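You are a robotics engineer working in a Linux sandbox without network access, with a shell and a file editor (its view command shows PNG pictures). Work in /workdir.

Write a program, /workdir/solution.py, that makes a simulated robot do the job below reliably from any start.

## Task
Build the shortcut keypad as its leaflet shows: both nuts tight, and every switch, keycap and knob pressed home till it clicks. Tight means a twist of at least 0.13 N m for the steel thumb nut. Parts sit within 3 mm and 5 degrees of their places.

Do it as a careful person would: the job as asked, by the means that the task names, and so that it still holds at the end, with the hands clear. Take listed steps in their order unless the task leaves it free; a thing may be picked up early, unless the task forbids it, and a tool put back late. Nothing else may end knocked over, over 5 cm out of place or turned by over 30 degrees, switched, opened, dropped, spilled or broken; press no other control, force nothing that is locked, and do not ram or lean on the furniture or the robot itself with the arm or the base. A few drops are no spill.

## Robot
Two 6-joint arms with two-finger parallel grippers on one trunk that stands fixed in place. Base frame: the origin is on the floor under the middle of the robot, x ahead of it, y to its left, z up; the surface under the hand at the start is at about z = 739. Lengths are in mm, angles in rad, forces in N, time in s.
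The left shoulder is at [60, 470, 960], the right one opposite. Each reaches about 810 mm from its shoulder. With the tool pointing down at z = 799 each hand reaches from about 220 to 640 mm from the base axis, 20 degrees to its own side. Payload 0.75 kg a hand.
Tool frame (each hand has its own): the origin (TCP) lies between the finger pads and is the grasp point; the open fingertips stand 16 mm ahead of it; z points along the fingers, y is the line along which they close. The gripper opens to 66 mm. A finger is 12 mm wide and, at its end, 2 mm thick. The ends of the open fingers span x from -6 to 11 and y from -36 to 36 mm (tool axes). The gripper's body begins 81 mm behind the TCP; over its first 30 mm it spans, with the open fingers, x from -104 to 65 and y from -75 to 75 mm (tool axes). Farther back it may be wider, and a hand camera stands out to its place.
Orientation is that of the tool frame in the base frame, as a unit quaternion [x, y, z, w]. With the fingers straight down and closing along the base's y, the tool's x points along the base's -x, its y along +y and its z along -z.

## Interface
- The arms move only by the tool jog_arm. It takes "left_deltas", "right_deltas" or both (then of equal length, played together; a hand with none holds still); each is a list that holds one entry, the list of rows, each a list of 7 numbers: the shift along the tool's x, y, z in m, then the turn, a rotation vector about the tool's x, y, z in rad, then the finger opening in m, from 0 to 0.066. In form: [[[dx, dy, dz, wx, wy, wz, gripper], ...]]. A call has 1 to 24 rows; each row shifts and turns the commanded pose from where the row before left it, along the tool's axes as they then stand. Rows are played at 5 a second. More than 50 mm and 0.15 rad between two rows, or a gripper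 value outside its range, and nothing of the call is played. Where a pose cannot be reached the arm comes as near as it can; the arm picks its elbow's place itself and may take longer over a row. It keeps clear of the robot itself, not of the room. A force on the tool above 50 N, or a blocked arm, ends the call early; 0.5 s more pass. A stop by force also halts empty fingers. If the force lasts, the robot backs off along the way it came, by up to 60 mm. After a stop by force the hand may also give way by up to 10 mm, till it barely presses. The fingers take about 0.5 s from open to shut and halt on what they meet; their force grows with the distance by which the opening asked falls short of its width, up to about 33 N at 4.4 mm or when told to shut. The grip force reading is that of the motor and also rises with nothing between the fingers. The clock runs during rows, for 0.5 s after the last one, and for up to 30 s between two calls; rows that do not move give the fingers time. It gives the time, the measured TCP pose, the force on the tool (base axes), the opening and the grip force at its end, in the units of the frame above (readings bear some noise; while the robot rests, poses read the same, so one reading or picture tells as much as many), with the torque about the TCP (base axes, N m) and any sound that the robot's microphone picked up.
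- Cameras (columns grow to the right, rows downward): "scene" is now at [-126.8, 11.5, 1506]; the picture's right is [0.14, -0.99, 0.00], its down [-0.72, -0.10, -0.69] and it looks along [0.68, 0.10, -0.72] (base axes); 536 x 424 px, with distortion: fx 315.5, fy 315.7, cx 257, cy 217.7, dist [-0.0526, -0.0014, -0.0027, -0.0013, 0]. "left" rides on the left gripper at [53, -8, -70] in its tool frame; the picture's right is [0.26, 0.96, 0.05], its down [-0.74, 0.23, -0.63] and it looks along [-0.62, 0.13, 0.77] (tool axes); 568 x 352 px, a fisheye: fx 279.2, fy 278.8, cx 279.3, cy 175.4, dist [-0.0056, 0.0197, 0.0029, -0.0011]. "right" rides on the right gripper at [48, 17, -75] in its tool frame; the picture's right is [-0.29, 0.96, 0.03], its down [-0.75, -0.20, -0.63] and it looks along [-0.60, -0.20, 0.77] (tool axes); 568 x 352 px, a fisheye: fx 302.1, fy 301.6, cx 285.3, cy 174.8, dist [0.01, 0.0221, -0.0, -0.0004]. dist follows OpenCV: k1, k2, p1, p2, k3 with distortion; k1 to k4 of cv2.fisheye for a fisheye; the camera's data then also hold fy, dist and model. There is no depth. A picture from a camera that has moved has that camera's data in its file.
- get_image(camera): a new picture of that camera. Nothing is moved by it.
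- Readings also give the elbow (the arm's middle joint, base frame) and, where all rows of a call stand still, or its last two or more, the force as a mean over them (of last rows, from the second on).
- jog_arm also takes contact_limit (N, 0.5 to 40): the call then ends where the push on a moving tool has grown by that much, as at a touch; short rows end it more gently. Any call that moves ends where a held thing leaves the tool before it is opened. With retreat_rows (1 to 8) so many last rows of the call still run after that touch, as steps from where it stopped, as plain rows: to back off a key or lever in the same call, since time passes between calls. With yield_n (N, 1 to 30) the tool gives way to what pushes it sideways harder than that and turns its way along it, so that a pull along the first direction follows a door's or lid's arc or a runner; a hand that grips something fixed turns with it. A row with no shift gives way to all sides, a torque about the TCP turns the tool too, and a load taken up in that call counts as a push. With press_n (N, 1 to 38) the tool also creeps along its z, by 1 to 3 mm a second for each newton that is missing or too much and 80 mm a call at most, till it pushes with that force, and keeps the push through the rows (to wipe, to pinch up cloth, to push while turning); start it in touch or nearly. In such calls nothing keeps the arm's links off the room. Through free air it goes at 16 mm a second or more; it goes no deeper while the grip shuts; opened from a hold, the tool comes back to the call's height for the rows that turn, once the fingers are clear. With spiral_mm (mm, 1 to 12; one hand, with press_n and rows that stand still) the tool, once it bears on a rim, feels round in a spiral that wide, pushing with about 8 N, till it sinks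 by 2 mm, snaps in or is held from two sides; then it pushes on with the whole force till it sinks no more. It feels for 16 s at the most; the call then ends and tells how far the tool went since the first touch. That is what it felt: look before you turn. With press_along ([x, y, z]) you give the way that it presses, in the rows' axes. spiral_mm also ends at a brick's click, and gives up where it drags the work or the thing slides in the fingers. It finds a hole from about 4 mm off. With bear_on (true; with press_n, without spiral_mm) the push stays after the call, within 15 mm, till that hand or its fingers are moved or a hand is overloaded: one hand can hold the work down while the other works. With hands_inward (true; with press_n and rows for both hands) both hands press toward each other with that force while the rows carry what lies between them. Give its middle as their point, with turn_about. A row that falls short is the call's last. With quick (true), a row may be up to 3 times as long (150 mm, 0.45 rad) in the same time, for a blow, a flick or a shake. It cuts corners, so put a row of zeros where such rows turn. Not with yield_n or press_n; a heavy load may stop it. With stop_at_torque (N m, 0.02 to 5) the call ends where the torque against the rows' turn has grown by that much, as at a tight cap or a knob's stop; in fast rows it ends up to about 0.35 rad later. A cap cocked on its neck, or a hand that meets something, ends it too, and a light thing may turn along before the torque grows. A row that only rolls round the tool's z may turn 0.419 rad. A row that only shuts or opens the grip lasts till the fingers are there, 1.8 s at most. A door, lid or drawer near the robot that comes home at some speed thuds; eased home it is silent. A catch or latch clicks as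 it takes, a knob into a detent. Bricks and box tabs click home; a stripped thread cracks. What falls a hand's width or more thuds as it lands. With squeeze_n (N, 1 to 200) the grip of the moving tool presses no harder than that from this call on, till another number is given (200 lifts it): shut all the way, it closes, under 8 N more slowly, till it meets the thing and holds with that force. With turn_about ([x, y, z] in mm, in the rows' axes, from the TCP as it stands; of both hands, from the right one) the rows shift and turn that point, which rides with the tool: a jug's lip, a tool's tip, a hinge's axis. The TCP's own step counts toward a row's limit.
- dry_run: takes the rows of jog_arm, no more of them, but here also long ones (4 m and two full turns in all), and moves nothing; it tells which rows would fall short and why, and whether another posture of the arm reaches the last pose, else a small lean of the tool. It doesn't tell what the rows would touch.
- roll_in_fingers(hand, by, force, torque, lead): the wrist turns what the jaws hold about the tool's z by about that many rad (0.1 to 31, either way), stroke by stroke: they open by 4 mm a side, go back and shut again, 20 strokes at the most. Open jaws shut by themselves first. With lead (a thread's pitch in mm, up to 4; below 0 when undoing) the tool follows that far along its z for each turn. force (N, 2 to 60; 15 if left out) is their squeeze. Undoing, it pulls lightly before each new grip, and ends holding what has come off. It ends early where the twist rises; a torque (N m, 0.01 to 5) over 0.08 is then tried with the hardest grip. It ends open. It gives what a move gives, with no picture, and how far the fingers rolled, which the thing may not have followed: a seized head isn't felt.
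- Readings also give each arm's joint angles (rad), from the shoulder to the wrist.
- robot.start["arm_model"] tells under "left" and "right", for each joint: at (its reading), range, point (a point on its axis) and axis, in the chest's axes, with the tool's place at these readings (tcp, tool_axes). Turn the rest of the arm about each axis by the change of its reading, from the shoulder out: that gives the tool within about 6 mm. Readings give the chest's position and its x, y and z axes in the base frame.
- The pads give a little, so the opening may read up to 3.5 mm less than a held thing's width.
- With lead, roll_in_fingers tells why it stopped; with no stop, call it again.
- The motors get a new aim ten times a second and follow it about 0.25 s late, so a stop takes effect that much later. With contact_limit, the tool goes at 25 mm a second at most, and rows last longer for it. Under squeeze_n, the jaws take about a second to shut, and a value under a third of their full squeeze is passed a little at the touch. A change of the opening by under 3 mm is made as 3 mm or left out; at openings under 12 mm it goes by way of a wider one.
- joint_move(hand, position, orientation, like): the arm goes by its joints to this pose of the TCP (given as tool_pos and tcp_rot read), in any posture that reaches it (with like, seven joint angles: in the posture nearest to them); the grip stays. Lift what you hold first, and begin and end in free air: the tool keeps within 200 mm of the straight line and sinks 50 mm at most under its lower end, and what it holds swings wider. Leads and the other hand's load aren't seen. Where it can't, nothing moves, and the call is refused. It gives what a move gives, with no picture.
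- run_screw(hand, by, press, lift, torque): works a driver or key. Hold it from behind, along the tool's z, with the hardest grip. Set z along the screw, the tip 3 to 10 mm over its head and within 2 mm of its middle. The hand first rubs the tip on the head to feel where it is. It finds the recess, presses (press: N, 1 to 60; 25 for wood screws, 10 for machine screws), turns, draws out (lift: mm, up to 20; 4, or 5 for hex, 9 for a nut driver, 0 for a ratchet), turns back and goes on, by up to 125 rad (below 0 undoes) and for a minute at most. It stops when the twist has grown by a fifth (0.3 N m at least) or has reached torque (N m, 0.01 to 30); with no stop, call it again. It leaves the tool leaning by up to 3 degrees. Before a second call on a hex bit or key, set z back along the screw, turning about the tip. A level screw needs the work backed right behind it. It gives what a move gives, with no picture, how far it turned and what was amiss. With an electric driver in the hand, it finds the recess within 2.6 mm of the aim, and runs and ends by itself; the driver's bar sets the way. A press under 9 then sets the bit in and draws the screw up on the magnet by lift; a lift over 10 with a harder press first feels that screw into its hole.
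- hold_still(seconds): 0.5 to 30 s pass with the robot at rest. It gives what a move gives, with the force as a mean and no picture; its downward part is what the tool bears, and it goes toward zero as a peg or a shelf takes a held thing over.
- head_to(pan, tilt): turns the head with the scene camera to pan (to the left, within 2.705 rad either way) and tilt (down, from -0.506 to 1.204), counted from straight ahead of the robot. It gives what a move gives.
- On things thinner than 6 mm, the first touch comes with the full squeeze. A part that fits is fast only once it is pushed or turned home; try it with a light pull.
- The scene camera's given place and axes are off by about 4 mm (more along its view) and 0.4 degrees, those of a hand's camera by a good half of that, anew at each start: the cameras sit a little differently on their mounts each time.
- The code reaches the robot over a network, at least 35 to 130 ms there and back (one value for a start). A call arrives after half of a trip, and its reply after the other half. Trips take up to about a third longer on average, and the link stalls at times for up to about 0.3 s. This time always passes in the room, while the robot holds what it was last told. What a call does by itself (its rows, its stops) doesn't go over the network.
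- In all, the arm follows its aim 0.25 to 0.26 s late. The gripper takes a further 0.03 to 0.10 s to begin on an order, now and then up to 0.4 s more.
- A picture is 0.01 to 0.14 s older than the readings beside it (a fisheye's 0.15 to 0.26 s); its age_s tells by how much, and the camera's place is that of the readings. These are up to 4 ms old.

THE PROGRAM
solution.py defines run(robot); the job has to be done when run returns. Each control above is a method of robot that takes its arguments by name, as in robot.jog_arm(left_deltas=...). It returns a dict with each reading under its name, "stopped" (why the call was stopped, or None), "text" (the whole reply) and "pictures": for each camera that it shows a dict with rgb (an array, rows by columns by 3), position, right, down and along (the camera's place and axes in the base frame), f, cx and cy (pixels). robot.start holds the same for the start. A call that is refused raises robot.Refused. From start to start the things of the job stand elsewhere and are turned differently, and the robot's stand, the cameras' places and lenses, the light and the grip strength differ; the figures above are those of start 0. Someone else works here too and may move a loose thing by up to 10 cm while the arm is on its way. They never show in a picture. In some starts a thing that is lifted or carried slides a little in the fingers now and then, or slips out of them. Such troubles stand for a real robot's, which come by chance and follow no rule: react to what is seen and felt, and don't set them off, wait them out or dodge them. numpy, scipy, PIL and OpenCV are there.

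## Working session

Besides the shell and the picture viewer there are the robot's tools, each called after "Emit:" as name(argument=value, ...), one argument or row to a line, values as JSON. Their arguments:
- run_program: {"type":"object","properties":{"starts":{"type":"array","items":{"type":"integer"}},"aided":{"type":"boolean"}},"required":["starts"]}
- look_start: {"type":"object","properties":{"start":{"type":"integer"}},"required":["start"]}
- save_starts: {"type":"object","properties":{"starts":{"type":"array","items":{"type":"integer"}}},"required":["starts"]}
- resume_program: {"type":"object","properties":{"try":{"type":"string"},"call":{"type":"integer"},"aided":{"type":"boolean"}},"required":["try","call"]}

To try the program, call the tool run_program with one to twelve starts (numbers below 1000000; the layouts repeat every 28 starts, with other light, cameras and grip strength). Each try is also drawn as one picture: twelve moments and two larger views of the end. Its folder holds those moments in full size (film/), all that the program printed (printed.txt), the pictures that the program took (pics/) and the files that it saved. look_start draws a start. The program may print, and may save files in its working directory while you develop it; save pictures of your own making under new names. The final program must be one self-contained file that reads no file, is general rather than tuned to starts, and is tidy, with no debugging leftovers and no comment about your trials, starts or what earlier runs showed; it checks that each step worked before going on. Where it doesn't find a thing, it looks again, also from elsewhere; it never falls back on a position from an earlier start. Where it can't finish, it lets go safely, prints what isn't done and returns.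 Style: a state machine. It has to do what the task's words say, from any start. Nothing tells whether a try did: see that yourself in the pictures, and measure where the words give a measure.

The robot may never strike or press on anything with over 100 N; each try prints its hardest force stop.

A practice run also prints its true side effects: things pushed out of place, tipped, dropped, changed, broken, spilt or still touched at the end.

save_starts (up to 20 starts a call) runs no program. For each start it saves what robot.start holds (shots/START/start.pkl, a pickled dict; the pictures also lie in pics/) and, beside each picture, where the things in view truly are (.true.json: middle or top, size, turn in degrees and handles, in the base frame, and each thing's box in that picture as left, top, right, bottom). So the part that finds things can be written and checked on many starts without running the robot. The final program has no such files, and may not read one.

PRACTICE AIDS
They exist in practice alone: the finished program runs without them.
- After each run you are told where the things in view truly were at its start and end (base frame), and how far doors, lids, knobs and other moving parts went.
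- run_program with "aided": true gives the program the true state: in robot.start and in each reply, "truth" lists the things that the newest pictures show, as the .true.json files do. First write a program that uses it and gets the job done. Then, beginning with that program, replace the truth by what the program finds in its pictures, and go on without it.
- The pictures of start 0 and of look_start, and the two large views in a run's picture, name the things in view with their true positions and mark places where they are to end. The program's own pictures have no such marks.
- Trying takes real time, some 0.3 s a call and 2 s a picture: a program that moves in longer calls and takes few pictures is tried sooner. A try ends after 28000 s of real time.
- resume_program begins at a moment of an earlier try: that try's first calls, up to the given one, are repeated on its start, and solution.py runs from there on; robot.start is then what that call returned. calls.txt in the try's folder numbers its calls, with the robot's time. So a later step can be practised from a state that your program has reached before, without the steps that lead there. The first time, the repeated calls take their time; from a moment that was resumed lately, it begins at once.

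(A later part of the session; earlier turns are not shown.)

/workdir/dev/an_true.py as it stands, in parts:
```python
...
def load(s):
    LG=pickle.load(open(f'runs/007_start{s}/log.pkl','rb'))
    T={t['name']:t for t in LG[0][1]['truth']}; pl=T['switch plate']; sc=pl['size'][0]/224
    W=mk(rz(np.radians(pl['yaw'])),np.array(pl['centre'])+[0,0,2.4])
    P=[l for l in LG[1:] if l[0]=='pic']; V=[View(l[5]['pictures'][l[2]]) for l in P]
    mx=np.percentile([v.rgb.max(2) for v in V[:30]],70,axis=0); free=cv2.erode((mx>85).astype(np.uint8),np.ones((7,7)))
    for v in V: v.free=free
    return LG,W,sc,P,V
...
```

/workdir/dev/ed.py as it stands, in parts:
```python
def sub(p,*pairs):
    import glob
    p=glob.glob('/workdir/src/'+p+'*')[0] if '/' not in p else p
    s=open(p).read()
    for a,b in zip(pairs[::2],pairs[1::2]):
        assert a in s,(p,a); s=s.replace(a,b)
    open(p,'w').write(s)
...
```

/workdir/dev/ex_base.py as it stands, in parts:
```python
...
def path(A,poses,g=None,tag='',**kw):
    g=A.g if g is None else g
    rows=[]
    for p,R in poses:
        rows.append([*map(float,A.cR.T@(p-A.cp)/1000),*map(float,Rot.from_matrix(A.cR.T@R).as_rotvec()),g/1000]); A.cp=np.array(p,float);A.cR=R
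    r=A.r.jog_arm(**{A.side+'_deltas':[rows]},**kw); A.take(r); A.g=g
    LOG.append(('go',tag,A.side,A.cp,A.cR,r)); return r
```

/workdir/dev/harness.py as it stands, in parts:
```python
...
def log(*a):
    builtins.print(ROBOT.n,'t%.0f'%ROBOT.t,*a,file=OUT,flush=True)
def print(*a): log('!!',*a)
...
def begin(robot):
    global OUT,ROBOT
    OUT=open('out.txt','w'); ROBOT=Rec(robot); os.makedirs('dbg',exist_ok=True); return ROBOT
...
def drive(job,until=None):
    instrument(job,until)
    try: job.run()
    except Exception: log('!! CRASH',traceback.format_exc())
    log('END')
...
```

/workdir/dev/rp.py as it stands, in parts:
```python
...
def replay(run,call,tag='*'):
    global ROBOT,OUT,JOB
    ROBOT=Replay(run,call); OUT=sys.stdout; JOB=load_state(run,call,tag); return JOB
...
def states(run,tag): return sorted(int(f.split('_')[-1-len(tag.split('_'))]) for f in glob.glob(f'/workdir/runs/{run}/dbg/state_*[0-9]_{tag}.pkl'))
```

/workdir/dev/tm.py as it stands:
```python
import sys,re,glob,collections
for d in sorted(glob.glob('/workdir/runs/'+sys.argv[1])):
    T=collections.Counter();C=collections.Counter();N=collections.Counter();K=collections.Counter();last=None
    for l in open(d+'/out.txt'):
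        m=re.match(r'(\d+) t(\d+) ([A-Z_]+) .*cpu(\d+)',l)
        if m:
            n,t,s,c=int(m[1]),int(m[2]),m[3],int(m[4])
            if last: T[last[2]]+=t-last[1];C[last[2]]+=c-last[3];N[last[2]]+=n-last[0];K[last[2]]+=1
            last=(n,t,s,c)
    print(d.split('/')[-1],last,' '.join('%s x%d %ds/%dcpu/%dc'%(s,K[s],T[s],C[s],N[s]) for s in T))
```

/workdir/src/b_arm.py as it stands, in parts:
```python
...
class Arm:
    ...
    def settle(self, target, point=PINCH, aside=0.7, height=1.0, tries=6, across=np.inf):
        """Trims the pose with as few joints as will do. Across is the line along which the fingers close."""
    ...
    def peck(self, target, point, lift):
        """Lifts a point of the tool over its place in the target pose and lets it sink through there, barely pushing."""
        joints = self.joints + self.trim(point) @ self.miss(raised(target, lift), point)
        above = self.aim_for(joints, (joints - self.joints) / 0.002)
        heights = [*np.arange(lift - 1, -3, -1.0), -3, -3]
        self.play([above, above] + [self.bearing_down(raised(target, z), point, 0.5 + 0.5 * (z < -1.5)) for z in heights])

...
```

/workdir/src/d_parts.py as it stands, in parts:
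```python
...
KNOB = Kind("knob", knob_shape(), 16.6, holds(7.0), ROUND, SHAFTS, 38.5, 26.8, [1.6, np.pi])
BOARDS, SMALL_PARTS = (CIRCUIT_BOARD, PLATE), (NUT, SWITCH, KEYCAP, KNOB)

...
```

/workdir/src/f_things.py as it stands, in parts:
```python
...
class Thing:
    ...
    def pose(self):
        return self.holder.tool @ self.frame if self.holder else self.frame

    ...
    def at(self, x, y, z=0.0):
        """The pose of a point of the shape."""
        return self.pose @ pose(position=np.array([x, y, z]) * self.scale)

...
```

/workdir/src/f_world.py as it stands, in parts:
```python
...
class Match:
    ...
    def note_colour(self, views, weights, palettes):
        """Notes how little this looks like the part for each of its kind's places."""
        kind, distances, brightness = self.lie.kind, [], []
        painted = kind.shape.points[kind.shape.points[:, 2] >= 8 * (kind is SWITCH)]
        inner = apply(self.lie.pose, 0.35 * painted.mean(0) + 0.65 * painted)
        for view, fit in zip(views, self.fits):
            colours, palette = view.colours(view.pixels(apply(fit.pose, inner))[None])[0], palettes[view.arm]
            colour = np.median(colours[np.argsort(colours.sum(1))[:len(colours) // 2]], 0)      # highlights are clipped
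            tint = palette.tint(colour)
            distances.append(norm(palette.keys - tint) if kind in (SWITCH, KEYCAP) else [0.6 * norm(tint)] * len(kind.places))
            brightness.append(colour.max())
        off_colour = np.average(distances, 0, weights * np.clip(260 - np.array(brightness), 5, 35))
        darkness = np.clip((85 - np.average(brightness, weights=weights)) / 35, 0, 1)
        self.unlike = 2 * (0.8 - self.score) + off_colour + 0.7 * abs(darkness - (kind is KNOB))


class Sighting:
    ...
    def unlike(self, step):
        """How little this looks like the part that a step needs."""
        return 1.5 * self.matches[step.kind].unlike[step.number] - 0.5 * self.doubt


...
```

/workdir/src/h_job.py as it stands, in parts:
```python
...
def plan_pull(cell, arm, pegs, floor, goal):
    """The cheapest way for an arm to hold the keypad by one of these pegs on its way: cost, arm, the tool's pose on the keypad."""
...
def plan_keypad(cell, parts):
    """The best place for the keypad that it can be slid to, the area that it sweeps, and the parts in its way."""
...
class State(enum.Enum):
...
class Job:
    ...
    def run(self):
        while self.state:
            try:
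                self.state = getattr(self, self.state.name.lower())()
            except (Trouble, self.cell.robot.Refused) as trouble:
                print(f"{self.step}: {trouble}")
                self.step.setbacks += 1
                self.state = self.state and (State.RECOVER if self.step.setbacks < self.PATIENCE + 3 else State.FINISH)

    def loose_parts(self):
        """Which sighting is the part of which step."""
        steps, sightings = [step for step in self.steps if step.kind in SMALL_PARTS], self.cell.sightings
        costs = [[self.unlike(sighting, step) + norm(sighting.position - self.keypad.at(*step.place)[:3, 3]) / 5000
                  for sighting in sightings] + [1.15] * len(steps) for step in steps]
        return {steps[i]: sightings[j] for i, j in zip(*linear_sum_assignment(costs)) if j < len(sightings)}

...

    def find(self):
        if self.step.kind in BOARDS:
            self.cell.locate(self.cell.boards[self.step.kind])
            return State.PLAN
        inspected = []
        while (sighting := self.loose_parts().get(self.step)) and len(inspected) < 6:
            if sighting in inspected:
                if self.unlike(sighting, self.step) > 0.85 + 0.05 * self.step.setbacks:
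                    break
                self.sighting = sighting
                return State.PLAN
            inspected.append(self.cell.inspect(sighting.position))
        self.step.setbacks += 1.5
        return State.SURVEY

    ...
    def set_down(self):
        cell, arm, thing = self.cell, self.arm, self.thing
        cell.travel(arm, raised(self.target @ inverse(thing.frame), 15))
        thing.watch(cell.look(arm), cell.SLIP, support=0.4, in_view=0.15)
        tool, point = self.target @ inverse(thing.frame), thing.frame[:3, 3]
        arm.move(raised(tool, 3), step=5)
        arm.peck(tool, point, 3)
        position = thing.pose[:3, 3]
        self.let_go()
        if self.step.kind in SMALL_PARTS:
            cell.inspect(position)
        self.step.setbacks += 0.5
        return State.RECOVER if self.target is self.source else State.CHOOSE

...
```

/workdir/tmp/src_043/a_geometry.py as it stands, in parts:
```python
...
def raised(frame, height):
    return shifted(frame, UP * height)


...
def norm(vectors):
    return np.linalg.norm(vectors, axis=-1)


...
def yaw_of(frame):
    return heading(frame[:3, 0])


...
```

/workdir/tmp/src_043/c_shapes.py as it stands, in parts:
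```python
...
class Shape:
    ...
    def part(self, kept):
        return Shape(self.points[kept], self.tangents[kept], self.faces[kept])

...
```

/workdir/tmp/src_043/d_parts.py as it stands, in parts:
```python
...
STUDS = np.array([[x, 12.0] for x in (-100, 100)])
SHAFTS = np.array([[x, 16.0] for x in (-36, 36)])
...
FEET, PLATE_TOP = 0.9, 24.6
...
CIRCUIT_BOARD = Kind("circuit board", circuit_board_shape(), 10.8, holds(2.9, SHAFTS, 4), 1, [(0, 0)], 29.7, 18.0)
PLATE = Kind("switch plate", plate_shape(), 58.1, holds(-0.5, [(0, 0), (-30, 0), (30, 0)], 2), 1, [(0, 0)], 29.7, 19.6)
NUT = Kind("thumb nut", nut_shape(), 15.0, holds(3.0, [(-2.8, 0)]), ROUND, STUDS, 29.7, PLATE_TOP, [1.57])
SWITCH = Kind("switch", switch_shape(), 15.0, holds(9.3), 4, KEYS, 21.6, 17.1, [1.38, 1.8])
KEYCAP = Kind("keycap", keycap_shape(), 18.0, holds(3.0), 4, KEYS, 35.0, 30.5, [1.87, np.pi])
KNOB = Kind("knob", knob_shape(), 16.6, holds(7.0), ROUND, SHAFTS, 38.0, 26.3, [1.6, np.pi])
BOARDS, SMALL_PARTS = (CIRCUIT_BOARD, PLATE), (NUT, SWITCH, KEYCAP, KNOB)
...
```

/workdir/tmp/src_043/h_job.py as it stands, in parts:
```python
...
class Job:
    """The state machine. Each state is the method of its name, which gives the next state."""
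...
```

```bash
cd /workdir && cat src/e_vision.py src/e_vision2.py; cat dev/harness.py dev/rec.py dev/rp.py
```

```text
# ---------------------------------------------------------------- vision

class View:
    """A picture, with the pose of its camera and the pixels that the hand leaves clear."""

    def __init__(self, picture, arm=None):
        self.lens, self.arm = picture, arm
        self.image = cv2.GaussianBlur(picture["rgb"].astype(np.float32), (0, 0), 0.7)
        self.clear = np.ones(self.image.shape[:2], np.uint8)
        if arm:
            self.joints = arm.joints
            self.clear = cv2.circle(0 * self.clear, (round(picture["cx"]), round(picture["cy"])),
                                    round(1.08 * picture["f"]), 1, -1)

    @property
    def camera(self):
        return self.arm.true_forward(self.joints)[0] @ self.arm.mount if self.arm else camera_pose(self.lens)

    def pixels(self, points):
        """Where points in the camera's frame show."""
        lens, k = self.lens, self.lens["dist"]
        x, y, z = np.moveaxis(points, -1, 0)
        if lens["model"] == "fisheye":
            radius = np.hypot(x, y) + 1e-12
            angle = np.minimum(np.arctan2(radius, z), 1.7)
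            gain = angle * np.polyval([*k[3::-1], 1], angle ** 2) / radius
            u, v = x * gain, y * gain
        else:
            x, y = x / z, y / z
            r2 = x * x + y * y
            gain = np.polyval([k[4], k[1], k[0], 1], r2)
            u = x * gain + 2 * k[2] * x * y + k[3] * (r2 + 2 * x * x)
            v = y * gain + 2 * k[3] * x * y + k[2] * (r2 + 2 * y * y)
        return np.stack([lens["f"] * u + lens["cx"], lens["fy"] * v + lens["cy"]], -1)

    def colours(self, pixels):
        return cv2.remap(self.image, pixels.astype(np.float32), None, cv2.INTER_LINEAR)

    def shows(self, pixels):
        return cv2.remap(self.clear, pixels.astype(np.float32), None, cv2.INTER_NEAREST)

    def cover(self, points, margin=2):
        """Marks what lies behind the convex hull of points in the camera's frame as hidden."""
        hull = cv2.convexHull(self.pixels(points).round().astype(np.int32))
        cv2.fillConvexPoly(self.clear, hull, 0)
        cv2.polylines(self.clear, [hull], True, 0, 2 * margin - 1)

    def flatten(self, plane, half, cell):
        """The picture, and what of it is clear, laid on the xy plane of a pose in the camera's frame."""
        y, x = np.mgrid[-half[1]:half[1] + 1, -half[0]:half[0] + 1] * cell
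        pixels = self.pixels(apply(plane, np.stack([x, y, 0 * x], -1)))
        return self.colours(pixels), self.shows(pixels)


def gradient_products(image):
    dx, dy = cv2.Sobel(image, -1, 1, 0) / 8, cv2.Sobel(image, -1, 0, 1) / 8
    return (np.einsum("ijk,ijk->ij", a, b) for a, b in ((dx, dx), (dy, dy), (dx, dy)))


def edge_directions(image, clear, faint=5.0):
    """At each pixel the doubled angle of the colour gradient, as a vector that is 1 long on a plain edge."""
    xx, yy, xy = gradient_products(image)
    weight = cv2.erode(clear, np.ones((3, 3))) / (xx + yy + faint ** 2)
    return cv2.GaussianBlur(np.dstack([xx - yy, 2 * xy]) * weight[..., None], (0, 0), 0.8)


def edge_template(shape, eye, height, cell):
    """A shape's visible edges as they fall on the level plane at that height: their cells and doubled angles."""
    points, tangents = shape.seen_from(eye)
    flat, onward = ((eye + (p - eye) * (height - eye[2]) / (p[:, 2:] - eye[2]))[:, :2] for p in (points, points + tangents))
    angle = 2 * heading((onward - flat).T)
    return np.round(flat / cell).astype(int), -np.stack([np.cos(angle), np.sin(angle)], 1)


def search(view, shape, guess, radius, cell, yaws, sizes=(1.0,)):
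    """The pose near the guess, both in the camera's frame, at which the shape's edges match best, and the score."""
    eye, height = inverse(guess)[:3, 3], np.median(shape.points[:, 2])
    changes = [level((eye[2] - height) * (1 - 1 / size) * unit(eye) / unit(eye)[2], yaw) for size in sizes for yaw in yaws]
    templates = [edge_template(shape.moved(change), eye, height, cell) for change in changes]
    half = np.max([np.abs(cells).max(0, initial=1) for cells, _ in templates], 0)
    steps = (np.divide(radius, cell) + 1).astype(int)
    directions = edge_directions(*view.flatten(guess @ pose(position=UP * height), half + steps, cell))
    best = (-1.0, guess)
    for change, (cells, angles) in zip(changes, templates):
        template = np.zeros((*(2 * half[::-1] + 1), 2), np.float32)
        np.add.at(template, tuple((cells + half).T[::-1]), angles / len(cells))
        _, score, _, place = cv2.minMaxLoc(cv2.matchTemplate(directions, template, cv2.TM_CCORR))
        if score > best[0]:
            best = (score, guess @ shifted(change, np.r_[np.subtract(place, steps) * cell, 0]))
    return best


def nearest_edges(view, pixels, along, reach):
    """For each pixel the best edge across its line: the shift to it, how plain it is, and whether all is in view."""
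    across = along[:, ::-1] * [1, -1]
    shifts = np.arange(-reach - 1, reach + 1.01, 0.5)
    line = pixels[:, None] + shifts[:, None] * across[:, None]
    profile = sum(view.colours(line + side * along[:, None]) for side in (-1, 0, 1)) / 3
    slope, shifts = norm(profile[:, 2:] - profile[:, :-2]), shifts[2:-2]
    before, here, after = slope[:, :-2], slope[:, 1:-1], slope[:, 2:]
    merit = ((here >= before) & (here > after)) * np.sqrt(here) * np.exp(-0.6 * (shifts / reach) ** 2)
    best = (np.arange(len(pixels)), merit.argmax(1))
    fraction = 0.25 * (before - after)[best] / np.minimum((before - 2 * here + after)[best], -1e-6)
    plain = (merit[best] > 0) * here[best] ** 2 / (here[best] ** 2 + 6.0 ** 2)
    return across, shifts[best[1]] + fraction * (plain > 0), plain, view.shows(line).min(1) > 0


class Fit:
    """A shape's pose in the camera's frame, drawn onto the picture's edges against a prior."""

    STEPS = np.array([0.01, 0.01, 0.01, 1e-4, 1e-4, 1e-4])

    def __init__(self, view, shape, start, prior, covariance, reaches=(5, 3, 2, 2)):
        stiffness = np.linalg.inv(covariance)
        self.change, self.covariance = pose_vector(inverse(prior) @ start), covariance
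        self.pose, self.support, self.in_view = start, 0.0, 0.0
        for reach in reaches:
            points, tangents = shape.seen_from(inverse(self.pose)[:3, 3])
            pixels = view.pixels(apply(self.pose, points))
            along = unit(view.pixels(apply(self.pose, points + 0.2 * tangents)) - pixels)
            across, shifts, plain, shown = nearest_edges(view, pixels, along, reach)
            self.in_view = shown.mean()
            if shown.sum() < 10:
                self.support = 0.0
                return
            worth = plain * shown * min(1.0, 40 / shown.sum()) / 0.5 ** 2

            def misses(step):
                moved = view.pixels(apply(prior @ small_pose(self.change + step), points))
                return ((moved - pixels) * across).sum(1) - shifts

            for _ in range(3):
                miss, jacobian = derivative(misses, self.STEPS)
                weighted = jacobian.T * worth / (1 + (miss / (0.3 * reach)) ** 2) ** 2
                self.covariance = np.linalg.inv(weighted @ jacobian + stiffness)
                self.change = self.change - self.covariance @ (weighted @ miss + stiffness @ self.change)
            self.pose = prior @ small_pose(self.change)
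        self.points, self.hits = points[shown], (plain * np.exp(-0.5 * (misses(0) / 0.7) ** 2))[shown]
        self.support = self.hits.mean()


def unexplained(view, shape, frame, spot):
    """The share of the contrast round a spot that a shape's shaded faces leave unexplained, all in the camera's frame."""
    window, cell, half = pose(rot(swing_between(UP, unit(spot))), spot), 0.55, 30
    image, clear = view.flatten(window, (half, half), cell)
    y, x = np.mgrid[-half:half + 1, -half:half + 1] * cell
    beyond = apply(inverse(frame), 1.5 * apply(window, np.dstack([x, y, 0 * x]))).reshape(-1, 3)
    hits, normals, shares = map(np.array, zip(*shape.crossings(beyond, inverse(frame)[:3, 3], 0.0)))
    foremost = hits & (hits * shares == (hits * shares).max(0))
    shading = np.dstack([hits, normals, np.abs(normals).max(-1) > 0.999]) * foremost[..., None]
    shading = cv2.GaussianBlur(np.hstack(shading).reshape(*x.shape, -1), (0, 0), norm(spot) / view.lens["f"] / cell)
    covered = shading[..., ::5].sum(-1)
    ground = np.dstack([1 + 0 * x, x / half, y / half, cv2.GaussianBlur(covered, (0, 0), 5)]) * (1 - covered[..., None])
    used = (clear > 0) & (np.hypot(x, y) < half * cell)
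    if used.sum() < 500:
        return 1.0
    terms, colours = np.dstack([shading, ground])[used], np.sqrt(image[used])
    weights = np.linalg.solve(terms.T @ terms + 1e-3 * np.eye(terms.shape[1]), terms.T @ colours)
    return ((colours - terms @ weights).var(0).sum() + 0.01) / (colours.var(0).sum() + 0.01)


def follow(views, shape, frame, scale, radius, yaws, doubt, noise=1.3, sizes=(1.0,)):
    """Finds a shape in the first picture and refines its pose in the others. Gives the pose and each picture's fit."""
    covariance, fits = np.diag(np.square(doubt)), []
    for view in views:
        expected = resized(inverse(view.camera) @ frame, 1 / scale)
        cell = max(0.6, norm(expected[:3, 3]) / view.lens["f"], norm(shape.points).max() / 120)
        start = search(view, shape, expected, radius, cell, yaws, sizes)[1]
        fit = Fit(view, shape, start, expected if fits else start, covariance, (3, 2, 2))
        if fit.support > 0.3 or not fits:
            frame, covariance = view.camera @ resized(fit.pose, scale), fit.covariance + np.diag([noise ** 2] * 3 + [0] * 3)
        radius, yaws, sizes = 4 * noise, [0], [1]
        fits.append(fit)
    return frame, fits


# ---------------------------------------------------------------- the first look, with the head's camera

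BENCH = 739.0      # about the height of the bench


def find_boards(picture, bench=BENCH):
    """Rough poses of the circuit board, the base and the plate; the first two may be off by a half turn."""
    view, poses = View(picture), []
    (red, green, blue), brightness = np.moveaxis(view.image, -1, 0), view.image.max(-1) + 5
    wood = np.median(view.flatten(inverse(view.camera) @ pose(position=[420, 0, bench]), (15, 30), 10)[0], (0, 1))
    purple = np.clip((np.minimum(red, blue) - green) / brightness * 6 - 0.3, 0, 1)
    grey = np.clip(np.minimum(3.6 - 4 * brightness / wood.max(), 1.5 - 2.5 * np.abs(red - blue) / np.ptp(wood)), 0, 1)
    pitted = np.clip(3.6 - 4 * brightness / cv2.morphologyEx(brightness, cv2.MORPH_CLOSE, np.ones((1, 9))), 0, 1)
    for likeness, shape, height, turn in ((purple, mark(oblong(224, 58.1, 0), 4), 10, np.pi),
                                          (grey, mark(oblong(233, 67, 9), 4), 0, np.pi),
                                          (pitted, plate_holes(), 12, 2 * np.pi)):
        view.image = np.dstack([40 * likeness] * 3)
        guess = inverse(view.camera) @ pose(position=[440, 0, bench + height])
        _, seen = search(view, shape, guess, (220, 400), 3.2, np.arange(0, turn, 0.045), (0.93, 0.98))
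        view.cover(apply(seen, shape.points), 3)
        poses.append(scaled_to_height(view.camera, seen, bench + height)[0])
    return poses


def scaled_to_height(camera, seen, height):
    """The pose and size that look like the seen one, with the origin at that height."""
    size = (height - camera[2, 3]) / (camera[2, :3] @ seen[:3, 3])
    return camera @ resized(seen, size), size


def find_leaflet(picture, bench, width=440):
    """The pose and width of the leaflet, which leans back behind the work."""
    view, shape = View(picture), leaflet_shape(width)
    guesses = [level([600, 0, bench], yaw - np.pi / 2) @ pose(rot([LEAFLET_SLOPE, 0, 0])) for yaw in spaced(0.36, 0.06)]
    _, seen = max((search(view, shape, inverse(view.camera) @ guess, (300, 140), 6, [0], 1 + spaced(0.2, 0.025))
                       for guess in guesses), key=lambda found: found[0])
    fit = Fit(view, shape, seen, seen, np.diag(np.square([10, 10, 30, 0.01, 0.04, 0.03])))
    frame, size = scaled_to_height(view.camera, fit.pose, bench)
    return frame, width * size


# ---- dev harness (after rec.py)
import builtins, traceback
OUT=None; ROBOT=None
def log(*a):
    builtins.print(ROBOT.n,'t%.0f'%ROBOT.t,*a,file=OUT,flush=True)
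def print(*a): log('!!',*a)
_KINDS={k.name:k for k in BOARDS+SMALL_PARTS}
class _P(pickle.Pickler):
    def persistent_id(s,o):
        if o is ROBOT: return ('robot',)
        if isinstance(o,Kind): return ('kind',o.name)
        if isinstance(o,Lie): return ('lie',o.kind.name,o.kind.lies.index(o))
        if isinstance(o,State): return ('state',o.name)
        if isinstance(o,(Fit,View)): return ('none',)
        if isinstance(o,type) and globals().get(o.__name__) is o and o.__module__==Rec.__module__: return ('g',o.__name__)
        return None
class _U(pickle.Unpickler):
    def persistent_load(s,p): return {'robot':lambda:ROBOT,'kind':lambda:_KINDS[p[1]],'lie':lambda:_KINDS[p[1]].lies[p[2]],'state':lambda:State[p[1]],'none':lambda:None,'g':lambda:globals()[p[1]]}[p[0]]()
import gzip
def save_state(obj,tag=''):
    with gzip.open('dbg/state_%d_%s.pkl'%(ROBOT.n,tag),'wb',1) as f: _P(f).dump(obj)
def load_state(run,call,tag='*'):
    import glob
    if ROBOT: ROBOT.n=call
    return _U(gzip.open(sorted(glob.glob(f'/workdir/runs/{run}/dbg/state_{call}_{tag}.pkl'),key=os.path.getmtime)[0],'rb')).load()
def begin(robot):
    global OUT,ROBOT
    OUT=open('out.txt','w'); ROBOT=Rec(robot); os.makedirs('dbg',exist_ok=True); return ROBOT
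DEG=np.array([1,1,1,57.3,57.3,57.3])
def tru(name,near=None):
    c=[t for t in ROBOT.truth or [] if name in t['name']]
    if near is not None: c=sorted((t for t in c if norm(np.array(t['centre'])-near)<40),key=lambda t:norm(np.array(t['centre'])-near))
    return c[0] if c else None
def true_pose(t): return level([*t['centre'][:2],t['foot_top_z'][0]],np.radians(t['yaw']))
def brief(t): return t and '| %s %d %d z%d yaw%d tilt%d'%(t['name'][:9],*t['centre'][:2],t['foot_top_z'][0]-(tru('keypad base') or t)['foot_top_z'][0],t['yaw'],t['tilt'])
def _wrap(cls,name,after):
    f=getattr(cls,name)
    def g(self,*a,**k):
        r=f(self,*a,**k)
        if ROBOT: after(self,r,*a,**k)
        return r
    setattr(cls,name,g)
def _fit(self,f,view):
    nm='keypad' if self is JOB.keypad else 'tips' if not self.of_kit else 'part' if self is JOB.cell.part else 'board'
    if f.support>0:
        if JOB.state.name not in ('LOOK_ROUND','SURVEY') and (f.support<0.5 or f.surprise>2.5): log('   fit',nm,'s%.2f v%.2f m%.1f'%(f.support,f.in_view,f.surprise),(f.change*DEG).round(1))
        ROBOT.put('fit',{'n':ROBOT.n,'name':nm,'s':f.support},(view.pixels(apply(f.pose,f.points)).astype(np.float32),f.hits.astype(np.float32)))
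_wrap(Thing,'fit',_fit)
def _move(self,r,*t,**k):
    m=self.miss(t[-1],PINCH)
    if norm(m[:3])>4 and JOB.state.name not in ('LOOK_ROUND','SURVEY','FIND') or norm(m[:3])>12: log('   move',self.side,t[-1][:3,3].round(),'miss',m[:3].round(1))
_wrap(Arm,'move',_move)
_wrap(Arm,'settle',lambda s,r,t,point=PINCH,*a,**k:r or log('   unsettled',s.miss(t,point)))
_wrap(Arm,'grip',lambda s,r,o:o==0 and JOB.state.name!='TIGHTEN' and log('   gap',r))
_wrap(Arm,'press',lambda s,r,p,*f:log('   press',f[-1],where(),s.reply[s.side+'_contact_force']))
_wrap(Arm,'roll',lambda s,r,a:s.twist>0.1 and log('   twist q%.2f %.3f gap %.1f'%(s.joints[5],s.twist,s.gap)))
def where():
    j=JOB; k=j.keypad
    return (pose_vector(inverse(k.at(*j.step.place)@j.target)@j.thing.pose)*DEG/[1,1,k.scale,1,1,1]).round(1)
def _work(self,r,arm,held=None,k=1):
    if held:
        j=JOB; t=tru({'switch':'key switch'}.get(j.step.kind.name,j.step.kind.name),held.pose[:3,3])
        log('  at',where(),*([(apply(inverse(j.keypad.at(*s)),held.at(*s)[:3,3])/held.scale).round(1) for s in STUDS] if j.step.kind in BOARDS else []),brief(t))
_wrap(Cell,'look_at_work',_work)
def desc(s): return '%s %.2f tip%.1f %s col%d %.2f'%(s.best.lie.kind.name,s.best.score,s.best.lie.tip,(s.position-[0,0,JOB.room.bench]).round(1),s.best.unlike.argmin()+1,s.doubt)
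_wrap(Cell,'inspect',lambda c,s,*a:log('  inspect',desc(s)))
def instrument(job,until=None):
    global JOB
    JOB=job
    for st in State:
        def make(f,st):
            def g(self):
                if st.name in ('CHOOSE','PLAN','CARRY','SEAT','THREAD','START_THREAD','TIGHTEN','PUSH_HOME','PRESS','SLIDE','RECOVER','SURVEY','SET_DOWN','CHECK'): save_state(self,st.name)
                u=until and until(self)
                if isinstance(u,State): return u
                if u or os.path.exists('/workdir/STOP'): return None
                if st.name not in ('CHOOSE','PLAN','TICK_OFF'): log(st.name,self.step,'cpu%.0f'%time.process_time())
                try: r=f(self)
                finally:
                    if st.name=='CHECK': log('  sits',(pose_vector(inverse(self.keypad.at(*self.step.place))@self.thing.pose)*DEG/[1,1,self.keypad.scale,1,1,1]).round(1),brief(tru(self.step.kind.name.replace('switch','key switch') if self.step.kind is SWITCH else self.step.kind.name,self.thing.pose[:3,3])))
                if st.name=='PLAN' and r==State.PICK:
                    P=self.thing.pose@self.grasp
                    log('PLAN',self.arm.side,'direct' if self.direct else 'via %s'%self.target[:2,3].round(),'lean %.2f'%np.arcsin(-P[2,0]),'at',P[:3,3].round(),'hind %.2f'%self.room.hindrance(P,hand_points(opening_for(self.step.kind))))
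                if st.name=='SURVEY':
                    L=self.loose_parts(); log(' parts',len(L),'of',len(self.cell.sightings),'missing',[str(s) for s in self.steps if s.kind in SMALL_PARTS and s not in L],'worst %.2f'%max([0]+[v.unlike(s) for s,v in L.items()]),'scale %.3f'%self.keypad.scale)
                if st.name=='MAKE_ROOM': log(' keypad',self.keypad.pose[:2,3].round(),'->',self.goal[:2,3].round())
                return r
            return g
        setattr(Job,st.name.lower(),make(getattr(Job,st.name.lower()),st))
def drive(job,until=None):
    instrument(job,until)
    try: job.run()
    except Exception: log('!! CRASH',traceback.format_exc())
    log('END')
def resume(robot,run,call,tag='*'):
    robot=begin(robot); job=load_state(run,call,tag)
    for a in job.cell.arms: c=a.clicked; a.note(robot.start); a.clicked=c
    return job
Arm.clicked=False
# ---- dev recorder
import pickle, os, time, sys
np.set_printoptions(precision=2,suppress=True,linewidth=220)
class Rec:
    def __init__(s,robot):
        s.r=robot; s.start=robot.start; s.Refused=robot.Refused; s.n=0; s.f=open('rec.pkl','wb'); s.put('start',{},robot.start); s.truth=robot.start.get('truth'); s.t=0
    def put(s,name,kw,r):
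        if isinstance(r,dict):
            r=dict(r); r['n']=s.n; r['pictures']={k:{**{a:b for a,b in c.items() if a!='rgb'},'png':cv2.imencode('.png',c['rgb'],[cv2.IMWRITE_PNG_COMPRESSION,1])[1]} for k,c in r.get('pictures',{}).items()}
        pickle.dump((name,kw,r),s.f); s.f.flush()
    def __getattr__(s,name):
        if name.startswith('__'): raise AttributeError(name)
        def f(**kw):
            s.n+=1
            try: r=getattr(s.r,name)(**kw)
            except s.Refused as e:
                s.put(name,kw,'refused: %s'%e); raise
            s.put(name,kw,r); s.t=r.get('t',s.t)
            if r.get('truth'): s.truth=r['truth']
            if name!='get_image' and extra(r) and globals().get('OUT'): log('   >>',extra(r))
            return r
        return f
def extra(r):
    keep=[l for l in r['text'].split('\n') if not l.startswith(('t:','left_','right_','chest','head pan','left joints','right joints','stops so far'))]
    return ' | '.join(keep)
# offline replay: feeds recorded replies to a saved job state (valid while the calls' kinds stay the same)
exec(open('/workdir/dev/off.py').read())
for _f in ('rec','harness'): exec(compile(open(f'/workdir/dev/{_f}.py').read(),_f,'exec'))
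class Done(Exception): pass
_RECS={}
def calls_of(run):
    if run not in _RECS: _RECS.clear(); _RECS[run]={r['n']:(n,kw,r) for n,kw,r in load_rec(run,False) if isinstance(r,dict)}
    return _RECS[run]
class Replay:
    class Refused(Exception): pass
    def __init__(s,run,n): s.C=calls_of(run); s.n=n; s.t=0; s.truth=None; s.fits=[]
    def put(s,name,kw,r): s.fits.append((kw,r))
    def __getattr__(s,name):
        if name.startswith('__'): raise AttributeError(name)
        def f(**kw):
            s.n+=1; n,_,r=s.C[s.n]
            if n!=name: raise Done((s.n,n,name))
            s.t=r.get('t',s.t); s.truth=r.get('truth') or s.truth
            return {**r,'pictures':{k:{**c,'rgb':cv2.imdecode(c['png'],1)} for k,c in r['pictures'].items()}}
        return f
def replay(run,call,tag='*'):
    global ROBOT,OUT,JOB
    ROBOT=Replay(run,call); OUT=sys.stdout; JOB=load_state(run,call,tag); return JOB
def view_at(job,n):
    C=ROBOT.C; arm=next(a for a in job.cell.arms if a.side==C[n][1]['camera']); m=max(k for k in C if k<n and C[k][0]=='jog_arm')
    arm.note(C[m][2]); ROBOT.n=n-1; return job.cell.look(arm)
def states(run,tag): return sorted(int(f.split('_')[-1-len(tag.split('_'))]) for f in glob.glob(f'/workdir/runs/{run}/dbg/state_*[0-9]_{tag}.pkl'))
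```

```bash
cd /workdir && for r in runs/043_*; do echo $r; grep cpu $r/out.txt | tail -1; done; grep -h 'heard' runs/04*/out.txt | sed 's/.*heard/heard/' | sort | uniq -c | sort -rn | head; free -m; cat dev/sd.py; cat dev/ed.py; cat dev/off.py; df -h /workdir | tail -1
```

```text
runs/043_start28
331 t595 RECOVER circuit board cpu60
runs/043_start30
243 t371 RECOVER circuit board cpu48
runs/043_start33
1395 t2083 SURVEY keycap 6 cpu202
runs/043_start34
1564 t2505 RECOVER knob 2 cpu304
runs/043_start38
1309 t1971 RECOVER keycap 1 cpu232
runs/043_start41
1623 t2422 FINISH knob 2 cpu347
     65 heard: snap
      1 heard: snap | stopped in row 3 (right hand): the force on the tool passed its limit at 50 N (the readings are from after the stop); the commanded pose is now the measured one
      1 heard: snap | stopped in row 2 (left hand): the force on the tool passed its limit at 50 N (the readings are from after the stop); the commanded pose is now the measured one
               total        used        free      shared  buff/cache   available
Mem:            3984         378        3065          13         790        3605
Swap:              0           0           0
exec(open('/workdir/dev/rp.py').read())
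import re
for pat in sys.argv[1:]:
  for d in sorted(glob.glob('/workdir/runs/'+pat)):
    run=d.split('/')[-1]; L=open(d+'/out.txt').read().split('\n')
    for i,l in enumerate(L):
        if 'SET_DOWN switch' in l:
            n=int(l.split()[0]); C=calls_of(run); res=next((x for x in L[i:] if 'inspect' in x),'')
            side='left' if 'left_deltas' in C[n+1][1] else 'right'; o=[]
            ks=[k for k in range(n+1,n+9) if k in C and C[k][0]=='jog_arm']
            for side in ('left','right'):
              op=[k for k in ks if side+'_deltas' in C[k][1] and len(C[k][1][side+'_deltas'][0])==1]
              if op: break
            if not op: continue
            k=op[0]; p=np.array(C[k][2][side+'_tool_pos'])
            for m in (k-2,k-1,k,k+1):
                ts=[t for t in C[m][2].get('truth') or [] if 'key switch' in t['name'] and norm(np.array(t['centre'][:2])-p[:2])<35]
                o.append('%s F%.0f %s'%((np.array(C[m][2][side+'_tool_pos'])-p).round(1),C[m][2][side+'_contact_force'][2],ts and (ts[0]['centre'][2],ts[0]['tilt'])))
            builtins.print(run[2:],k,' | '.join(o[:3]).replace('  ',' '),o[3].split()[-1],' '.join(res.split()[3:6]))
def sub(p,*pairs):
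    import glob
    p=glob.glob('/workdir/src/'+p+'*')[0] if '/' not in p else p
    s=open(p).read()
    for a,b in zip(pairs[::2],pairs[1::2]):
        assert a in s,(p,a); s=s.replace(a,b)
    open(p,'w').write(s)
def block(p,start,end,new):
    import glob
    p=glob.glob('/workdir/src/'+p+'*')[0]
    s=open(p).read(); a=s.index(start); b=s.index(end,a+1); open(p,'w').write(s[:a]+new+s[b:])
# offline helpers: load src, replay a recording
import sys; sys.path.insert(0,'/workdir/dev')
from lib import *
import time
for _f in sorted(glob.glob('/workdir/src/*.py')): exec(compile(open(_f).read(),_f,'exec'))
np.set_printoptions(precision=2,suppress=True,linewidth=220)
class Fake:
    def __init__(s,start): s.start=start
def truth_of(rec):
    T={}
    for n,kw,r in rec:
        if isinstance(r,dict):
            for t in r.get('truth') or []: T[(t['name'],tuple(t['centre']))]=t
    return list(T.values())
def true_pose(t): return level([*t['centre'][:2],t['foot_top_z'][0]],np.radians(t['yaw']))
def pics(rec):
    gap={}
    for i,(n,kw,r) in enumerate(rec):
        if not isinstance(r,dict): continue
        for s in ('left','right'): gap[s]=r.get(s+'_finger_gap',gap.get(s))
        if 'left_tool_pos' in r: last=r
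        if n=='get_image': yield i,kw['camera'],r['pictures'][kw['camera']],last
def overlay(view,shape,rel,k=1.5,box=None,text='',fit=None,size=None):
    P,t=shape.seen_from(inverse(rel)[:3,3]); uv=view.pixels(apply(rel,P))
    if box is None: c,r=(284,176),(284,176)
    else:
        c=(uv.min(0)+uv.max(0))/2; r=(uv.max(0)-uv.min(0)).max()/2*box; k=size/2/r+1e-9
    dots=[(uv,(0,255,255))]
    if fit is not None and fit.support>0:
        u=view.pixels(apply(rel,fit.points)); dots=[(u[fit.hits>0.4],(0,255,0)),(u[fit.hits<=0.4],(255,0,0))]
    return zoom(view.lens['rgb'],c,r,k,text=text,dots=dots)
/dev/vda        252G  6.7G   75G   9% /
```

```bash
cd /workdir && python3 dev/sd.py '04*' 2>&1 | tail -40; python3 dev/tm.py 043_start41 2>&1 | tail -20
```

```text
2_start29 366 [ 1.2 -1.3 6.9] F4 (747.0, 1) | [ 3. -2.3 5.8] F15 (746.0, 1) | [0. 0. 0.] F4 (746.0, 0) 0) switch 0.77 tip0.0
2_start29 389 [1.1 0.8 7.6] F3 (747.0, 1) | [1.2 1.6 6.5] F10 (746.0, 2) | [0. 0. 0.] F3 (746.0, 0) 0) switch 0.64 tip0.0
2_start31 110 [ 1.6 -3.3 9.4] F2 (735.0, 1) | [ 1.6 -2.9 8.3] F9 (734.0, 1) | [0. 0. 0.] F5 (734.0, 0) 0) switch 0.66 tip0.0
2_start31 695 [ 1.7 -2.1 9.4] F4 [] | [ 1.7 -1.8 6.6] F10 [] | [0. 0. 0.] F2 [] [] switch 0.74 tip0.0
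2_start31 849 [ 2.5 -7.7 12.4] F2 [] | [ 1.4 -2.2 6.6] F12 [] | [0. 0. 0.] F6 [] [] switch 0.71 tip0.0
2_start31 961 [ 2.5 -3.1 8.8] F4 [] | [ 1.3 -2.  6.4] F15 [] | [0. 0. 0.] F3 [] [] switch 0.66 tip0.0
2_start37 131 [-0.9 -0.1 1.3] F3 (746.0, 1) | [0.1 0. 0. ] F12 (746.0, 1) | [0. 0. 0.] F1 (746.0, 0) 0) switch 0.83 tip0.0
3_start28 110 [0.8 2.2 9.3] F3 (750.0, 0) | [1. 2. 6.9] F8 (748.0, 0) | [0. 0. 0.] F5 (748.0, 0) 0) switch 0.66 tip0.0
3_start30 111 [-0.4 -1.  1.4] F3 (740.0, 0) | [ 0. -0.2 -0.1] F9 (738.0, 0) | [0. 0. 0.] F-0 (738.0, 0) 0) switch 0.92 tip0.0
3_start33 961 [ 0.3 -0.1 2.2] F2 (752.0, 1) | [0.3 0.1 0. ] F9 (749.0, 1) | [0. 0. 0.] F1 (748.0, 82) 101) switch 0.76 tip1.8
3_start33 986 [1.8 1. 2.5] F2 (754.0, 22) | [-0.2 -0.1 0.3] F16 (753.0, 21) | [0. 0. 0.] F17 (748.0, 127) 101) switch 0.69 tip1.8
3_start33 1014 [-0.8 0.4 0.7] F8 (756.0, 22) | [0. 0. 0.1] F23 (756.0, 23) | [0. 0. 0.] F24 (748.0, 107) 101) switch 0.22 tip1.4
3_start33 1110 [-1.3 0.9 3.2] F3 (752.0, 1) | [-0.3 0.1 0. ] F7 (749.0, 2) | [0. 0. 0.] F0 (749.0, 0) 0) switch 0.71 tip0.0
3_start34 111 [0.6 0. 1.9] F3 (748.0, 2) | [0. 0. 0.] F10 (746.0, 2) | [0. 0. 0.] F0 (746.0, 0) 0) switch 0.61 tip0.0
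3_start34 137 [ 1.8 -0.3 3.6] F3 (750.0, 1) | [0.1 0.1 0.1] F9 (746.0, 1) | [0. 0. 0.] F-1 (746.0, 0) 0) switch 0.78 tip0.0
3_start34 889 [0.3 0. 3. ] F2 (749.0, 1) | [ 0.  0.1 -0.1] F13 (746.0, 1) | [0. 0. 0.] F1 (746.0, 22) 36) switch 0.52 tip0.0
3_start34 963 [ 0.5 0.2 -0.1] F6 (745.0, 52) | [ 0.3 0.2 -0.1] F16 (745.0, 52) | [0. 0. 0.] F1 (745.0, 53) 53) switch 0.65 tip0.0
3_start38 924 [ 0.2 -0.6 5.1] F3 (742.0, 11) | [ 0.  0.1 -0.1] F17 (737.0, 11) | [0. 0. 0.] F6 (737.0, 6) 0) switch 0.71 tip0.0
3_start38 974 [-0.1 -0.7 3.6] F4 (747.0, 2) | [ 0. -0.4 0. ] F12 (743.0, 2) | [0. 0. 0.] F-0 (742.0, 117) 123) knob 0.33 tip1.6
3_start38 1105 [ 0.4 -1.3 4.4] F3 (742.0, 4) | [ 0.1 -0.2 -0.1] F10 (737.0, 5) | [0. 0. 0.] F1 (736.0, 110) 76) switch 0.83 tip1.4
3_start38 1134 [ 2.2 -0.6 2.7] F3 (740.0, 5) | [ 0.4 0.1 -0.3] F9 (737.0, 5) | [0. 0. 0.] F-1 (737.0, 0) 0) switch 0.84 tip0.0
3_start41 223 [ 1.1 -1.3 7.5] F3 (739.0, 1) | [ 0.9 -1.7 4.5] F11 (737.0, 1) | [0. 0. 0.] F2 (736.0, 0) 0) switch 0.61 tip0.0
3_start41 304 [ 1. -1.  7.3] F4 (739.0, 1) | [ 1.1 -1.1 4.5] F14 (737.0, 1) | [0. 0. 0.] F4 (736.0, 0) 0) switch 0.79 tip0.0
043_start41 (1623, 2422, 'FINISH', 347) LOOK_ROUND x1 92s/24cpu/39c SURVEY x6 427s/226cpu/317c MAKE_ROOM x11 0s/0cpu/0c FIND x34 342s/23cpu/142c PICK x30 332s/5cpu/281c CARRY x21 143s/9cpu/94c THREAD x2 30s/1cpu/20c CHECK x30 190s/26cpu/124c SET_DOWN x9 158s/9cpu/94c SLIDE x1 33s/1cpu/20c SEAT x19 123s/16cpu/88c START_THREAD x2 11s/0cpu/6c TIGHTEN x3 242s/2cpu/188c RECOVER x5 48s/0cpu/29c PRESS x16 142s/3cpu/110c PUSH_HOME x7 109s/2cpu/71c
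```

```bash
cd /workdir && cat > tmp/e.py <<'EOF'
import sys; sys.path.insert(0,'dev')
from ed import *
sub('h_job','''            except (Trouble, self.cell.robot.Refused) as trouble:''','''            except (Trouble, self.cell.robot.Refused, ValueError, cv2.error) as trouble:''',
'''        arm.peck(tool, point, 3)
        position = thing.pose[:3, 3]
''','''        arm.peck(tool, point, 3)
        arm.settle(raised(arm.tool, 0.8), point, 1.5, 0.5, 3)       # let go under load, it would be flicked over
        position = thing.pose[:3, 3]
''',
'''        inspected = []
        while (sighting := self.loose_parts().get(self.step)) and len(inspected) < 6:
            if sighting in inspected:
                if self.unlike(sighting, self.step) > 0.85 + 0.05 * self.step.setbacks:
                    break
''','''        inspected, alike = [], {step for step in self.steps if step.kind is self.step.kind}
        while (sighting := (parts := self.loose_parts()).get(self.step)) and len(inspected) < 6:
            if sighting in inspected:
                doubtful = self.unlike(sighting, self.step) > 0.85 + 0.05 * self.step.setbacks
                if doubtful or alike - set(parts) and self.step.kind in COLOURED and not self.step.setbacks:
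                    break
''',
'''    def find(self):
''','''    def find(self):
        """Looks closely at the part. Colours are told apart best once all parts of the kind have been seen."""
''')
sub('d_parts','BOARDS, SMALL_PARTS = (CIRCUIT_BOARD, PLATE), (NUT, SWITCH, KEYCAP, KNOB)','BOARDS, SMALL_PARTS, COLOURED = (CIRCUIT_BOARD, PLATE), (NUT, SWITCH, KEYCAP, KNOB), (SWITCH, KEYCAP)')
sub('f_world','if kind in (SWITCH, KEYCAP) else','if kind in COLOURED else')
EOF
python3 tmp/e.py
cat > dev/full.py <<'EOF'


SKIPPED=[]
def until(j):
    if j.state is State.CHOOSE and j.step.setbacks>=6 and j.step in j.steps or j.state is State.CHECK and j.step.setbacks>=5:
        if j.step.kind in BOARDS or len(SKIPPED)>=3: return True
        SKIPPED.append(j.step); log('!! SKIP',j.step); j.steps.remove(j.step)
        if j.step.kind is SWITCH: j.steps=[s for s in j.steps if not (s.kind is KEYCAP and s.number==j.step.number)]
        j.step=j.steps[0] if j.steps else j.step
        return State.CHOOSE
def run(robot):
    drive(Job(begin(robot)), until)
EOF
cat > tmp/t.py <<'EOF'
exec(open('/workdir/dev/rp.py').read())
# slide feasibility from the first CHOOSE of recorded runs
for d in sorted(glob.glob('/workdir/runs/04[1-3]_*')):
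    run=d.split('/')[-1]
    try: n=states(run,'CHOOSE')[0]
    except Exception: continue
    try: j=replay(run,n,'CHOOSE')
    except Exception as e: builtins.print(run,'load',e); continue
    j.fitted=[]; j.cell.misses=[]
    for a in j.cell.arms: a.chain.limits=np.array([[-9]*6,[9]*6])
    t=time.time()
    goal,swept,inway=plan_keypad(j.cell,j.loose_parts().values()); k=j.keypad; cell=j.cell
    near=max(norm((k.pose[:3, 3] - arm.chain.shoulder)[:2]) for arm in cell.arms)
    o=[]
    for bare in (True,False):
        pulls=[plan_pull(cell, arm, [stud], CIRCUIT_BOARD.home if bare else PLATE_TOP, goal)[0] for arm, stud in zip(cell.arms, sorted(STUDS, key=lambda stud: -k.at(*stud)[1, 3]))]
        pegs, floor = (POSTS[:4], BASE_TOP) if bare else (SHAFTS, PLATE_TOP + 4)
        o.append(np.round(pulls+[min(plan_pull(cell,arm,pegs,floor,goal)[0] for arm in cell.arms)],1))
    builtins.print(run,k.pose[:2,3].round(),round(yaw_of(k.pose),2),'->',goal[:2,3].round(),round(yaw_of(goal),2),len(inway),'near',round(near),*o,'%.1fs'%(time.time()-t))
EOF
python3 tmp/t.py
```

```text
Traceback (most recent call last):
  File "/workdir/tmp/t.py", line 12, in <module>
    goal,swept,inway=plan_keypad(j.cell,j.loose_parts().values()); k=j.keypad; cell=j.cell
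                                        ~~~~~~~~~~~~~^^
  File "/workdir/src/h_job.py", line 147, in loose_parts
    costs = [[self.unlike(sighting, step) + norm(sighting.position - self.keypad.at(*step.place)[:3, 3]) / 5000
              ~~~~~~~~~~~^^^^^^^^^^^^^^^^
  File "/workdir/src/h_job.py", line 154, in unlike
    return sighting.unlike(step) + 9 * any(map(sighting.is_at, fitted)) + 0.2 * sum(map(sighting.is_at, self.cell.misses))
           ~~~~~~~~~~~~~~~^^^^^^
  File "/workdir/src/f_world.py", line 81, in unlike
    return 1.5 * self.matches[step.kind].unlike[step.number] - 0.5 * self.doubt
                 ^^^^^^^^^^^^^^^^^^^^^^^^^^^^^^
AttributeError: 'tuple' object has no attribute 'unlike'
```

```bash
cd /workdir && sed -i 's/j.loose_parts().values()/[]/' tmp/t.py && python3 tmp/t.py; python3 - <<'EOF'
import json,glob
for s in range(28):
    f=glob.glob(f'/workdir/shots/{s}/pics/*scene*.true.json')
    T=json.load(open(f[0])); T=T if isinstance(T,list) else T.get('things',T)
    b=[t for t in T if 'keypad base' in t['name']]
    print(s,b and (b[0]['centre'][:2],b[0]['yaw']),end='; ')
EOF
```

```text
041_start29 [490.  -4.] -1.48 -> [480.  -4.] -1.57 0 near 639 [0.1 0.2 0.3] [0.1 0.2 0.4] 0.4s
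041_start31 [470. -49.] 1.67 -> [470.  -9.] 1.67 0 near 661 [0.1 0.1 0.2] [0.1 0.1 0.2] 0.4s
041_start32 [477. -84.] -1.66 -> [427. -24.] -1.57 0 near 693 [0.4 0.1 0.1] [0.4 0.1 0.1] 0.4s
041_start37 [473.  42.] 1.58 -> [433.  12.] 1.58 0 near 658 [0.1 0.2 0.1] [0.1 0.2 0.1] 0.4s
042_start29 [490.  -4.] -1.49 -> [480.  -4.] -1.57 0 near 640 [0.1 0.2 0.3] [0.2 0.2 0.4] 0.4s
042_start31 [471. -49.] 1.67 -> [471.  -9.] 1.67 0 near 662 [0.1 0.1 0.2] [0.1 0.1 0.2] 0.4s
042_start32 [477. -84.] -1.66 -> [427. -24.] -1.57 0 near 693 [0.4 0.1 0.1] [0.4 0.1 0.1] 0.4s
042_start37 [478.  49.] 1.59 -> [428.  39.] 1.57 0 near 667 [0.1 0.2 0.1] [0.1 0.2 0.1] 0.4s
043_start28 [582. 105.] -1.33 -> [492.  15.] -1.57 0 near 777 [0.2 inf 0.3] [0.2 inf 0.4] 0.3s
043_start30 [535.  37.] -1.6 -> [515.  37.] -1.57 0 near 695 [0.2 0.4 0.3] [0.2 0.4 0.4] 0.4s
043_start33 [506.  79.] -1.29 -> [456.  29.] -1.57 0 near 707 [0.1 0.6 0.1] [0.1 0.6 0.2] 0.4s
043_start34 [452. -69.] -1.59 -> [452.   1.] -1.57 0 near 667 [0.3 0.1 0.2] [0.3 0.1 0.2] 0.4s
043_start38 [488.  88.] -1.38 -> [418.  -2.] -1.57 0 near 703 [0.1 0.5 0.1] [0.1 0.5 0.1] 0.3s
043_start41 [467.  -7.] -1.91 -> [477.  -7.] -1.57 0 near 627 [0.2 0.1 0.3] [0.2 0.1 0.3] 0.4s
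0 ([575.0, 106.0], -76.0); 1 ([494.0, -1.0], -85.0); 2 ([531.0, 34.0], -92.0); 3 ([469.0, -45.0], 96.0); 4 ([475.0, -86.0], -95.0); 5 ([502.0, 78.0], -74.0); 6 ([459.0, -68.0], -91.0); 7 ([434.0, -18.0], -67.0); 8 ([493.0, 134.0], -88.0); 9 ([474.0, 52.0], 91.0); 10 ([490.0, 88.0], -79.0); 11 ([559.0, -103.0], 97.0); 12 ([455.0, 37.0], -86.0); 13 ([466.0, -12.0], -110.0); 14 ([488.0, -34.0], -100.0); 15 ([467.0, 90.0], -86.0); 16 ([470.0, -113.0], -110.0); 17 ([443.0, 78.0], -109.0); 18 ([519.0, 73.0], -72.0); 19 ([562.0, -29.0], -103.0); 20 ([508.0, 8.0], -85.0); 21 ([493.0, -58.0], -85.0); 22 ([479.0, 108.0], -82.0); 23 ([439.0, 34.0], -96.0); 24 ([392.0, -114.0], -97.0); 25 ([554.0, 31.0], -88.0); 26 ([459.0, 48.0], 110.0); 27 ([487.0, -23.0], -90.0); 
```

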